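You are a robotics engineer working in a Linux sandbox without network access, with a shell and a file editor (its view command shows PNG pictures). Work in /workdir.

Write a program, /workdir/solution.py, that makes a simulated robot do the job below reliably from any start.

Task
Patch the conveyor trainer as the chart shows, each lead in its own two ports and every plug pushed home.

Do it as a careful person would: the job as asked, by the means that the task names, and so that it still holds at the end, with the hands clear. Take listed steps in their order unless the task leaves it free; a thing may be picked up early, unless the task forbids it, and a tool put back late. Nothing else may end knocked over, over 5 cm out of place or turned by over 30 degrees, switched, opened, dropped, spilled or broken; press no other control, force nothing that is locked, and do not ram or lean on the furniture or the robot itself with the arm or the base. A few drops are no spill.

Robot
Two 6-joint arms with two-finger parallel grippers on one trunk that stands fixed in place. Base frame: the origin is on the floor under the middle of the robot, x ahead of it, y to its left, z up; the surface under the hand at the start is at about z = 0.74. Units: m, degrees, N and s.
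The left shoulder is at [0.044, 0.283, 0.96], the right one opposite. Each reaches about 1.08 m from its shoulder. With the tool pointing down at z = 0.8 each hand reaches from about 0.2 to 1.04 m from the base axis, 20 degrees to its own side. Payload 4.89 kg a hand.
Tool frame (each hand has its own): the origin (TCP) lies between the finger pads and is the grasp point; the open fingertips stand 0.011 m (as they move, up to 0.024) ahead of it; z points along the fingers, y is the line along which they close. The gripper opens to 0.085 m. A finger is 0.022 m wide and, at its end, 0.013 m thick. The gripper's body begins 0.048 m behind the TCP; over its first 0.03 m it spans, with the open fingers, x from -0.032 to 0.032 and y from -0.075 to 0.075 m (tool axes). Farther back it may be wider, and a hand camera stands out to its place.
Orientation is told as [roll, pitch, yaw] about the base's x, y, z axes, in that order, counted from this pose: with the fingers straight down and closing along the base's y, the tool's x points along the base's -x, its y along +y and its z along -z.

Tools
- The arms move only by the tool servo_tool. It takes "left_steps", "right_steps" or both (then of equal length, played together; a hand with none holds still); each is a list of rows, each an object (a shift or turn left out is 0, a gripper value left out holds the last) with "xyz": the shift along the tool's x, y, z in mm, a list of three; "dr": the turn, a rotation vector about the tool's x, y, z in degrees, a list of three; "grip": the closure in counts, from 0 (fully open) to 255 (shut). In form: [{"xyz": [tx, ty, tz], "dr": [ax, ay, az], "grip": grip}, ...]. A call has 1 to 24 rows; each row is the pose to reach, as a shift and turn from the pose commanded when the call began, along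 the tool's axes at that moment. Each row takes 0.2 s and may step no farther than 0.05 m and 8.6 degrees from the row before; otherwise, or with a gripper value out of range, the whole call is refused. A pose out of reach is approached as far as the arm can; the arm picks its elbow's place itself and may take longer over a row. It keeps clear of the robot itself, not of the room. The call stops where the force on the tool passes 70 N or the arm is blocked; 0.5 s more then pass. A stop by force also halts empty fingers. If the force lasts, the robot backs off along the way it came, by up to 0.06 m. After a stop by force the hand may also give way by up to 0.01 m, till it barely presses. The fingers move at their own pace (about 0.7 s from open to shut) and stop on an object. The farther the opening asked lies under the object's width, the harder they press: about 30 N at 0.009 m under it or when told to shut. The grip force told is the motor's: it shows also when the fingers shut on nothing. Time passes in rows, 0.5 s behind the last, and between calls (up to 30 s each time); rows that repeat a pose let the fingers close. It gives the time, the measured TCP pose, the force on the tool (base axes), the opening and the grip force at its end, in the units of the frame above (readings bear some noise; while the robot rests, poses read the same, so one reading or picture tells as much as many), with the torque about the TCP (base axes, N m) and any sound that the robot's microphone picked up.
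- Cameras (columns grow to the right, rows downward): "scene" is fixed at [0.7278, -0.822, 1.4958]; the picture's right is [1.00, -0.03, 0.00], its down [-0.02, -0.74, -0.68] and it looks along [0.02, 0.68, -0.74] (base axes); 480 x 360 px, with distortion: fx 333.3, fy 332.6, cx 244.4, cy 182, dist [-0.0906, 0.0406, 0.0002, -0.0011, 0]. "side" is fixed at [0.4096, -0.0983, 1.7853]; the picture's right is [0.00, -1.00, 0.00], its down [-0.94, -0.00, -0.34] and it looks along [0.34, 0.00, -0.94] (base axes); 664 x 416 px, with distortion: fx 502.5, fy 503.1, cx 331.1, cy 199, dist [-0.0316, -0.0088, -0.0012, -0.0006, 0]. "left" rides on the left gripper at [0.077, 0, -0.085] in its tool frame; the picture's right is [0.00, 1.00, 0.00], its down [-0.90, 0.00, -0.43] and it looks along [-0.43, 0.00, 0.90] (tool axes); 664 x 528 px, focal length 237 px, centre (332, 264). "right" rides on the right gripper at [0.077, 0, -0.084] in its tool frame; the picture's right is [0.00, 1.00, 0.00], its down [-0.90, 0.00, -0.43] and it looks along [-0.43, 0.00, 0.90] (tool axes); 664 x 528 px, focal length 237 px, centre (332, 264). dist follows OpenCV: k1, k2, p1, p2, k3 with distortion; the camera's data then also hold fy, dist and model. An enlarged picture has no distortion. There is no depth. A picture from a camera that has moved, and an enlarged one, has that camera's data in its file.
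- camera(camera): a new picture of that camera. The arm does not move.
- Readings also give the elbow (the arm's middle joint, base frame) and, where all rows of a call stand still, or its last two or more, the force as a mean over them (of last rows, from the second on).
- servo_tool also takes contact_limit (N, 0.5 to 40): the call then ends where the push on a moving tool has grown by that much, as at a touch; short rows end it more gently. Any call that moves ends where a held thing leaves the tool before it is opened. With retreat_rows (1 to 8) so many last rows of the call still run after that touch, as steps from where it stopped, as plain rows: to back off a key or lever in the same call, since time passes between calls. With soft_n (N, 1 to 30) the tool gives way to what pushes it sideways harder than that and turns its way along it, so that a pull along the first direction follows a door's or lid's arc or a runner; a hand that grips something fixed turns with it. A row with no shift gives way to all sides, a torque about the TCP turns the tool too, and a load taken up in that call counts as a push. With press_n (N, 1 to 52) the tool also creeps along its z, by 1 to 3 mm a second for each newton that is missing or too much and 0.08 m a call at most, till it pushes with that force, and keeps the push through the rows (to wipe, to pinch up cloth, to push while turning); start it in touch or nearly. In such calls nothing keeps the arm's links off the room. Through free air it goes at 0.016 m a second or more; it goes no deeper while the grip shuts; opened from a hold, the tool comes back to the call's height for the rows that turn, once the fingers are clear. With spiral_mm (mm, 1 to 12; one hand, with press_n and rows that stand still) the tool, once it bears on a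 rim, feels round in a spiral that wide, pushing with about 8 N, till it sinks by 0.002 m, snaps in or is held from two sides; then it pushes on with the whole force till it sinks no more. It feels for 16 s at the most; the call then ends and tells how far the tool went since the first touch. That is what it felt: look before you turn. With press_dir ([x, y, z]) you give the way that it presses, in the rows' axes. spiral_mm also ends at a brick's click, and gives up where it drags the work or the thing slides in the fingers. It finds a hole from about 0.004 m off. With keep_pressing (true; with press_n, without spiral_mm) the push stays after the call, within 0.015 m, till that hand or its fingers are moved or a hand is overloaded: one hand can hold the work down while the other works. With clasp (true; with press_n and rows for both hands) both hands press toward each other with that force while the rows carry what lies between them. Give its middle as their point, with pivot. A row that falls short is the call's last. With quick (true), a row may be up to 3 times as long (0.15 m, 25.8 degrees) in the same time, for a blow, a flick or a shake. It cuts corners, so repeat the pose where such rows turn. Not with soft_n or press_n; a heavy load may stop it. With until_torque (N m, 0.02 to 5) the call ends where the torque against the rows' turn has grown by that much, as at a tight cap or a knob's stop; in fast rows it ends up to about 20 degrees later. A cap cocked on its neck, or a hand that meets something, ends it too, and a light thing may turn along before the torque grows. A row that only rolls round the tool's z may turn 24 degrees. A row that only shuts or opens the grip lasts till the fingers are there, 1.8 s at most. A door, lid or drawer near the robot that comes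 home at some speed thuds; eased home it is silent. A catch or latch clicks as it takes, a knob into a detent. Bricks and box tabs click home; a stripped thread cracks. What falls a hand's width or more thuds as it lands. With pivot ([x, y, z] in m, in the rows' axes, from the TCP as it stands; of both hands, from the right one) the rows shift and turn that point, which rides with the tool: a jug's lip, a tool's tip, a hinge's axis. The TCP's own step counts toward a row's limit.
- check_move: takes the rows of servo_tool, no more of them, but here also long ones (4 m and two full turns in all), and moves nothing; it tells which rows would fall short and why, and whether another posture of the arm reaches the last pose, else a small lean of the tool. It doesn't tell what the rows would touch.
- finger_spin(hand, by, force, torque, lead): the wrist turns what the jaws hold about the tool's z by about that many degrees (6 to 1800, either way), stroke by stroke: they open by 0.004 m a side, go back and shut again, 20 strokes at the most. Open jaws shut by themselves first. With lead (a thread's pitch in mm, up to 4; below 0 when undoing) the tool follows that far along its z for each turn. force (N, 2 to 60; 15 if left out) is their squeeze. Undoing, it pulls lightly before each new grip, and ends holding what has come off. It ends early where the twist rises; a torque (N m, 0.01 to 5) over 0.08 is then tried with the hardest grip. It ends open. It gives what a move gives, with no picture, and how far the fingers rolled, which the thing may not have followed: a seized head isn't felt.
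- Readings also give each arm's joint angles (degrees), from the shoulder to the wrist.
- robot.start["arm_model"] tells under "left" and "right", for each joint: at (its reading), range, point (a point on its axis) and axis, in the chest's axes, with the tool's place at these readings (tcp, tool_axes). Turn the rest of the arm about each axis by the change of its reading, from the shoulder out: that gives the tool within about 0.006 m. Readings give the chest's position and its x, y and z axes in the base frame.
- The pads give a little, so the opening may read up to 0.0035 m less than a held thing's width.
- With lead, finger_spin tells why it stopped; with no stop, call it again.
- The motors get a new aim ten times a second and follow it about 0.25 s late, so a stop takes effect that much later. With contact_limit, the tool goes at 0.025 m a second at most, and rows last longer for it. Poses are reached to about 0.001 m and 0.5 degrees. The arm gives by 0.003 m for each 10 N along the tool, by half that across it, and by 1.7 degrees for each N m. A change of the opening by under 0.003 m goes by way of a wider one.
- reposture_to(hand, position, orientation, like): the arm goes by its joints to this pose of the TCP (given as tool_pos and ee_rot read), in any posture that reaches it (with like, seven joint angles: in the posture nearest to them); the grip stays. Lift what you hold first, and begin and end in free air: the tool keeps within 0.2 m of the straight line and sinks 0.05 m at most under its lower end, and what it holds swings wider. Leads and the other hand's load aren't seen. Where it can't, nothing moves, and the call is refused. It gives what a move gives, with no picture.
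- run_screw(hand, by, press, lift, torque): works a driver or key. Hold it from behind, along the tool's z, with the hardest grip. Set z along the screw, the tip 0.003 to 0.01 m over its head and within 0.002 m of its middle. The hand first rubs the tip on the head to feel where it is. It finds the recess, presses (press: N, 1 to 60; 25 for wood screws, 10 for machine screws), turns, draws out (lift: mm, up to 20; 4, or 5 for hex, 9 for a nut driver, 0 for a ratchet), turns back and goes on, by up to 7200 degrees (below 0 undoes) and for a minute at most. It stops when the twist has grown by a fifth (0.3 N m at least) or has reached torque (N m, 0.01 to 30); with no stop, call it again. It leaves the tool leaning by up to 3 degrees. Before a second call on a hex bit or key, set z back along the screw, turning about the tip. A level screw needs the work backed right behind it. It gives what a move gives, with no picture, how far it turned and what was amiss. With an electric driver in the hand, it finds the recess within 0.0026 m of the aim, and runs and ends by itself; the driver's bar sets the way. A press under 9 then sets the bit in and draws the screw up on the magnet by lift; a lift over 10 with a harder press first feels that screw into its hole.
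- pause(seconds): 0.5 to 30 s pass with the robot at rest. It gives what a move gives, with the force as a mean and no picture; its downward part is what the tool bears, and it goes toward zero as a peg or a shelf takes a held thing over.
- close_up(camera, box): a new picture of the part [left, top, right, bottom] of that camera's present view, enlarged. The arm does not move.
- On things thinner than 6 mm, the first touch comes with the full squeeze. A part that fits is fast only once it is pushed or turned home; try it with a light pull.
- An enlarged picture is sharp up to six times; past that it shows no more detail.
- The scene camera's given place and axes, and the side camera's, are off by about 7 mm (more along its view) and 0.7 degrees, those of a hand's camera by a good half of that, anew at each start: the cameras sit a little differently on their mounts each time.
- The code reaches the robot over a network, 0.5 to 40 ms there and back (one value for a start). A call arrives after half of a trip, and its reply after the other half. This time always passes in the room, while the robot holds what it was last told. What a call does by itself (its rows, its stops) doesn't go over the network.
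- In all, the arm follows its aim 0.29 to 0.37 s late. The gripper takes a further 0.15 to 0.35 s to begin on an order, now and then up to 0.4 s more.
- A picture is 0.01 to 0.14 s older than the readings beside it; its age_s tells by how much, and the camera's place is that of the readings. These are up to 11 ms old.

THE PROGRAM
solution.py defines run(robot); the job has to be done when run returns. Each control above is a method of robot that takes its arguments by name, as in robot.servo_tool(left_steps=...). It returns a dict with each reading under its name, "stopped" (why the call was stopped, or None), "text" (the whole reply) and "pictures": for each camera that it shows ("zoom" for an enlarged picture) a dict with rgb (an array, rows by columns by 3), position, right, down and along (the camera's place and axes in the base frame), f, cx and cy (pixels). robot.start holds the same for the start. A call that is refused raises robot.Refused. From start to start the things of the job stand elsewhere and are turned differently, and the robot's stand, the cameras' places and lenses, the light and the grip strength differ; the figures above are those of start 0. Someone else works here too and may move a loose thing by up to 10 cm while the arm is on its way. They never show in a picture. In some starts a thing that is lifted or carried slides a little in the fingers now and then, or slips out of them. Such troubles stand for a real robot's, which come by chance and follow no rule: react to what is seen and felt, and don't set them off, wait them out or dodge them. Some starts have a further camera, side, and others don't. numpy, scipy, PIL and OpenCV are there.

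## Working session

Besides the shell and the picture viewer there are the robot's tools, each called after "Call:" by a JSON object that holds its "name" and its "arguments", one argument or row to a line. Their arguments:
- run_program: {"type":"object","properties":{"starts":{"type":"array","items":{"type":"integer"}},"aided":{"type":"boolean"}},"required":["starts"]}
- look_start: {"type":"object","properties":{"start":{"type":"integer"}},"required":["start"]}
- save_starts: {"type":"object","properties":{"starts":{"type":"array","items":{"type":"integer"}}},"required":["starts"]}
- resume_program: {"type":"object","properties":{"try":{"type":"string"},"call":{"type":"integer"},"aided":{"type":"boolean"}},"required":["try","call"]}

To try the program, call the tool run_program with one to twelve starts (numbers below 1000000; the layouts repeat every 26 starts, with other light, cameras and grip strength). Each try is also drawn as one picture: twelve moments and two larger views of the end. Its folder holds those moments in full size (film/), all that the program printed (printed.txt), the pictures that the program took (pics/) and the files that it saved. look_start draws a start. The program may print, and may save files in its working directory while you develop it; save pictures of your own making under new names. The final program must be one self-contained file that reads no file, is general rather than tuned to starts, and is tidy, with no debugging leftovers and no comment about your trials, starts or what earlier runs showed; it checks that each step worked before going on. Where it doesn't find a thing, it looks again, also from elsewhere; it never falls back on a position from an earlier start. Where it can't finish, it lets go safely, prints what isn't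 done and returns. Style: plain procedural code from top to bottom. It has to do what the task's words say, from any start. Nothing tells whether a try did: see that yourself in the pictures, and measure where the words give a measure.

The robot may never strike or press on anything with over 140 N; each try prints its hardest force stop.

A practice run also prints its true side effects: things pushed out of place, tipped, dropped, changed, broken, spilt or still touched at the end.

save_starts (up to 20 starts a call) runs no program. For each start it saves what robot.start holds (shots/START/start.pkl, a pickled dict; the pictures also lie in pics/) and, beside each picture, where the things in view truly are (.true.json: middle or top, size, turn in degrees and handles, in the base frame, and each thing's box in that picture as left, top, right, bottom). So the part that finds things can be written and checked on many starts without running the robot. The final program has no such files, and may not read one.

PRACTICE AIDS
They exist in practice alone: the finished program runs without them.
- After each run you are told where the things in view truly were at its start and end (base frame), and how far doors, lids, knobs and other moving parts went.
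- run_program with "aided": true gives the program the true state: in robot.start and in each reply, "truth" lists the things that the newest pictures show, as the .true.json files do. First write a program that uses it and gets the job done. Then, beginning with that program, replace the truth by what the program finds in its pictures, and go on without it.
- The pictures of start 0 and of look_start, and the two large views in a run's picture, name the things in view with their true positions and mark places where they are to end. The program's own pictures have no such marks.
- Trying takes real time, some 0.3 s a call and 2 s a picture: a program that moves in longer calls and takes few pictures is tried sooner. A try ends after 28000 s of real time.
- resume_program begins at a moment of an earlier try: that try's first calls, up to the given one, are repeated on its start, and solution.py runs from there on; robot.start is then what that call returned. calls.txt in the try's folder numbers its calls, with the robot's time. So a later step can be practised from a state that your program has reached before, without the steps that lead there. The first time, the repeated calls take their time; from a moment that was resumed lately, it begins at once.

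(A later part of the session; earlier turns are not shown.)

View /workdir/tmp/m.png

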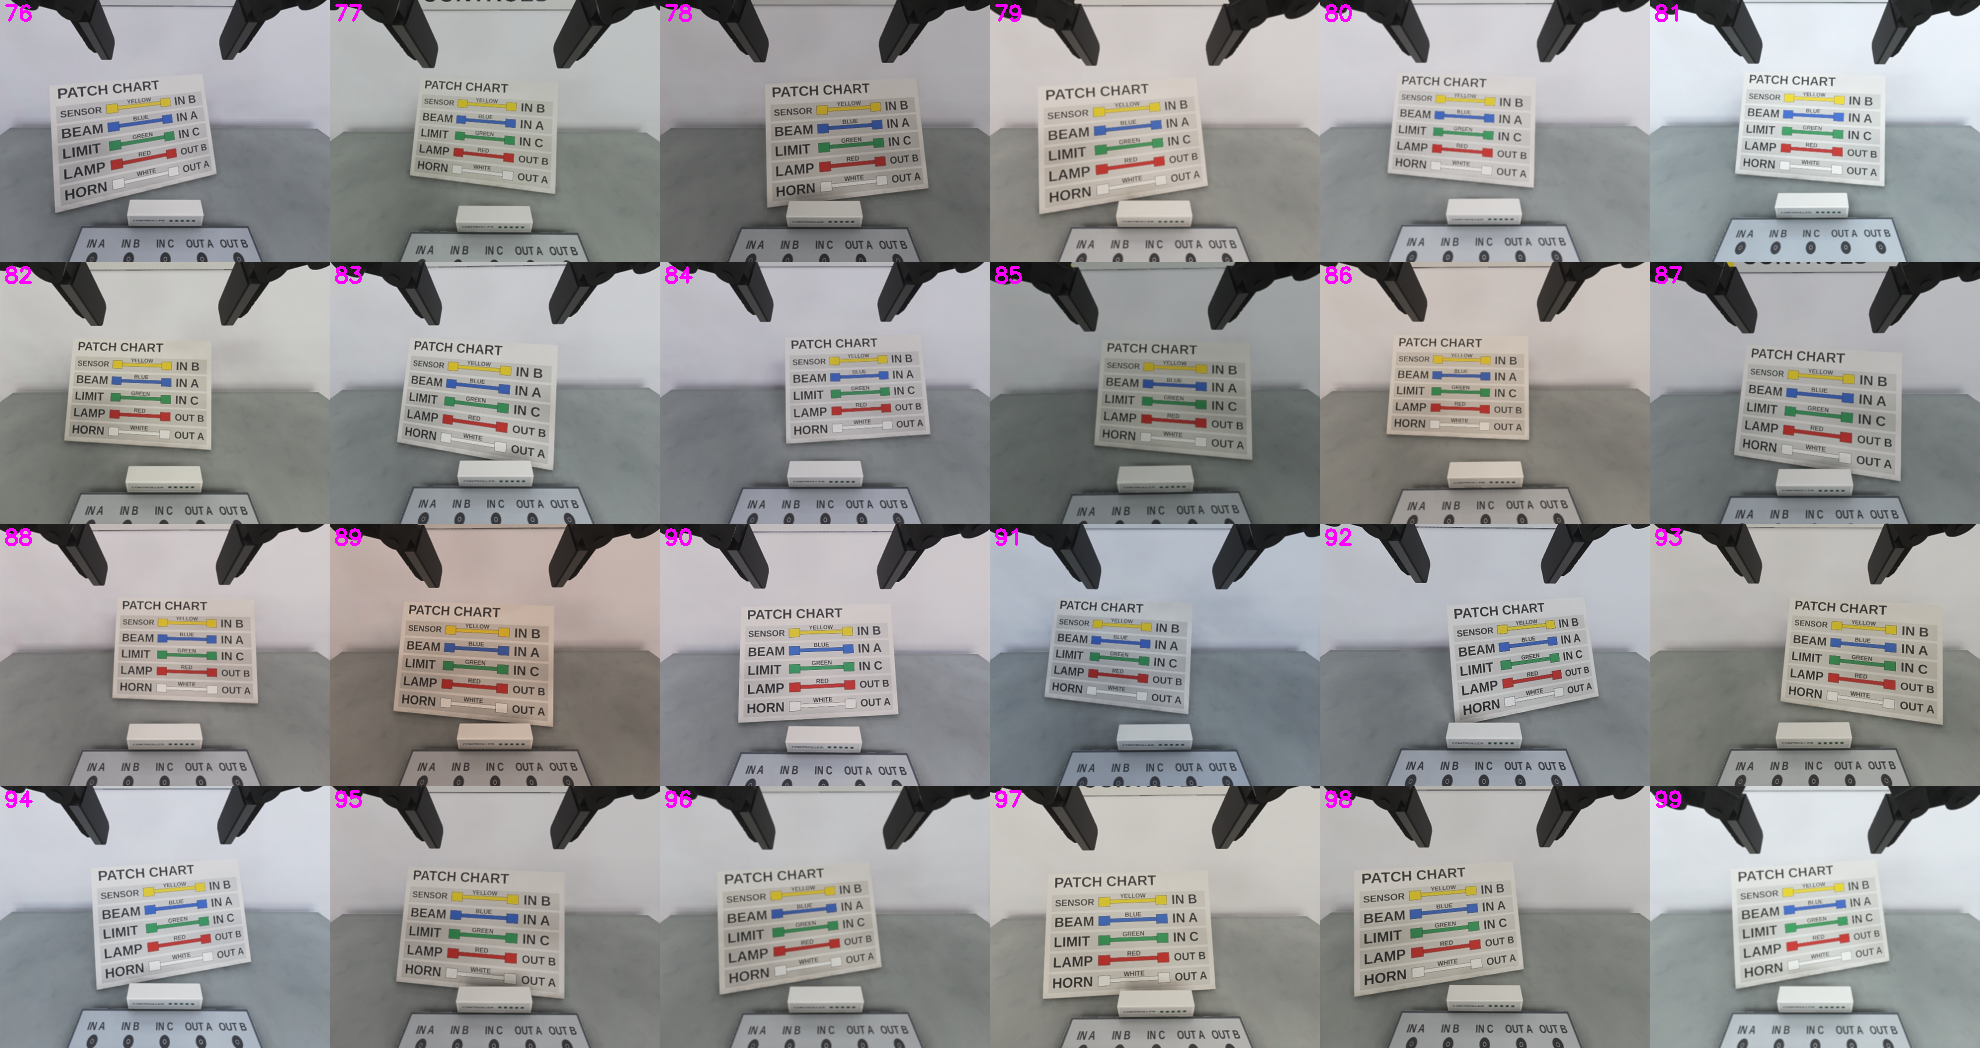

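View /workdir/runs/033_start89/film.png

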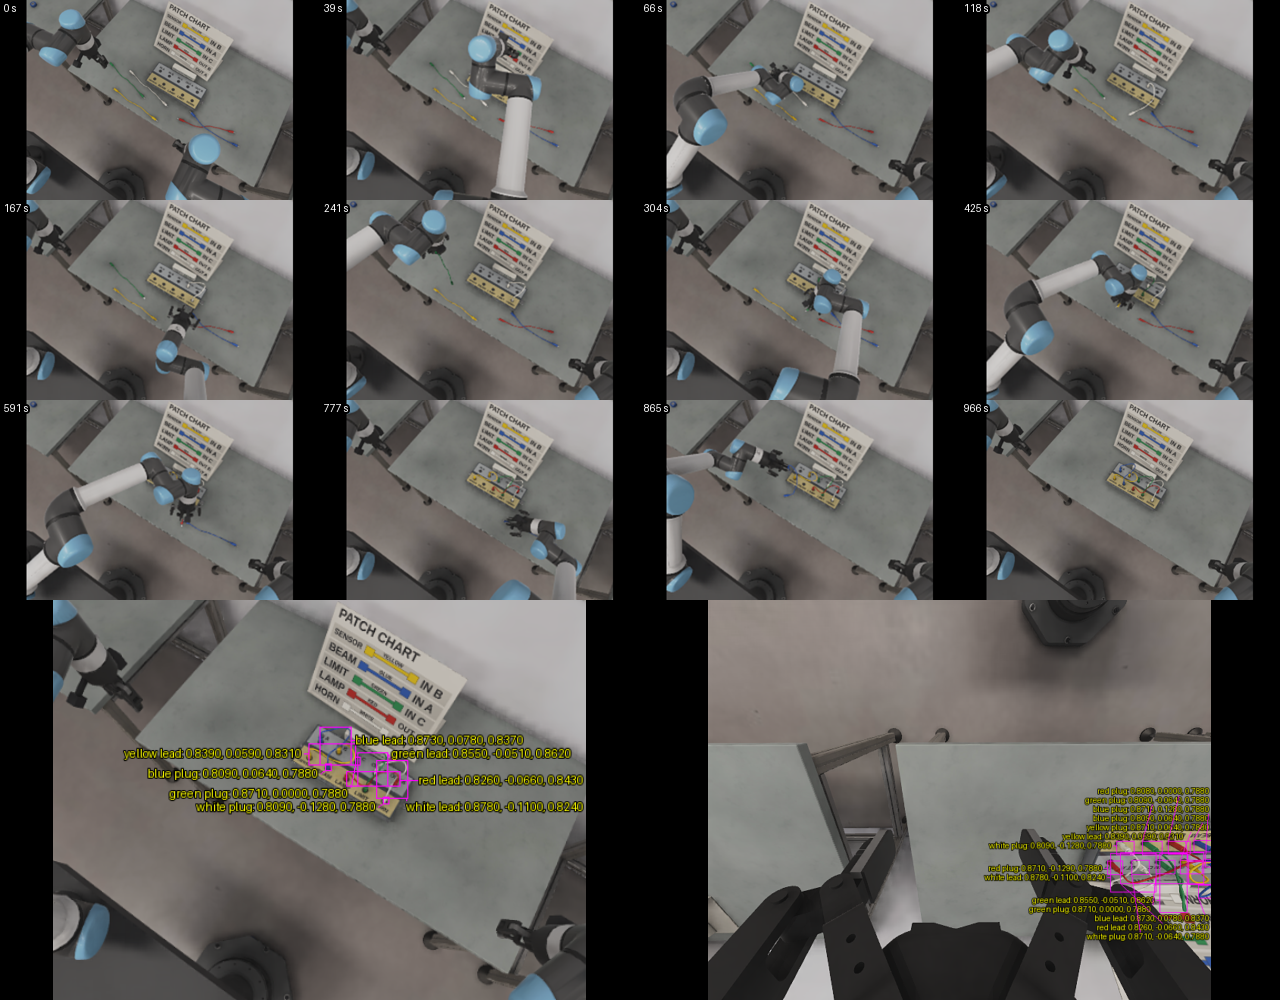

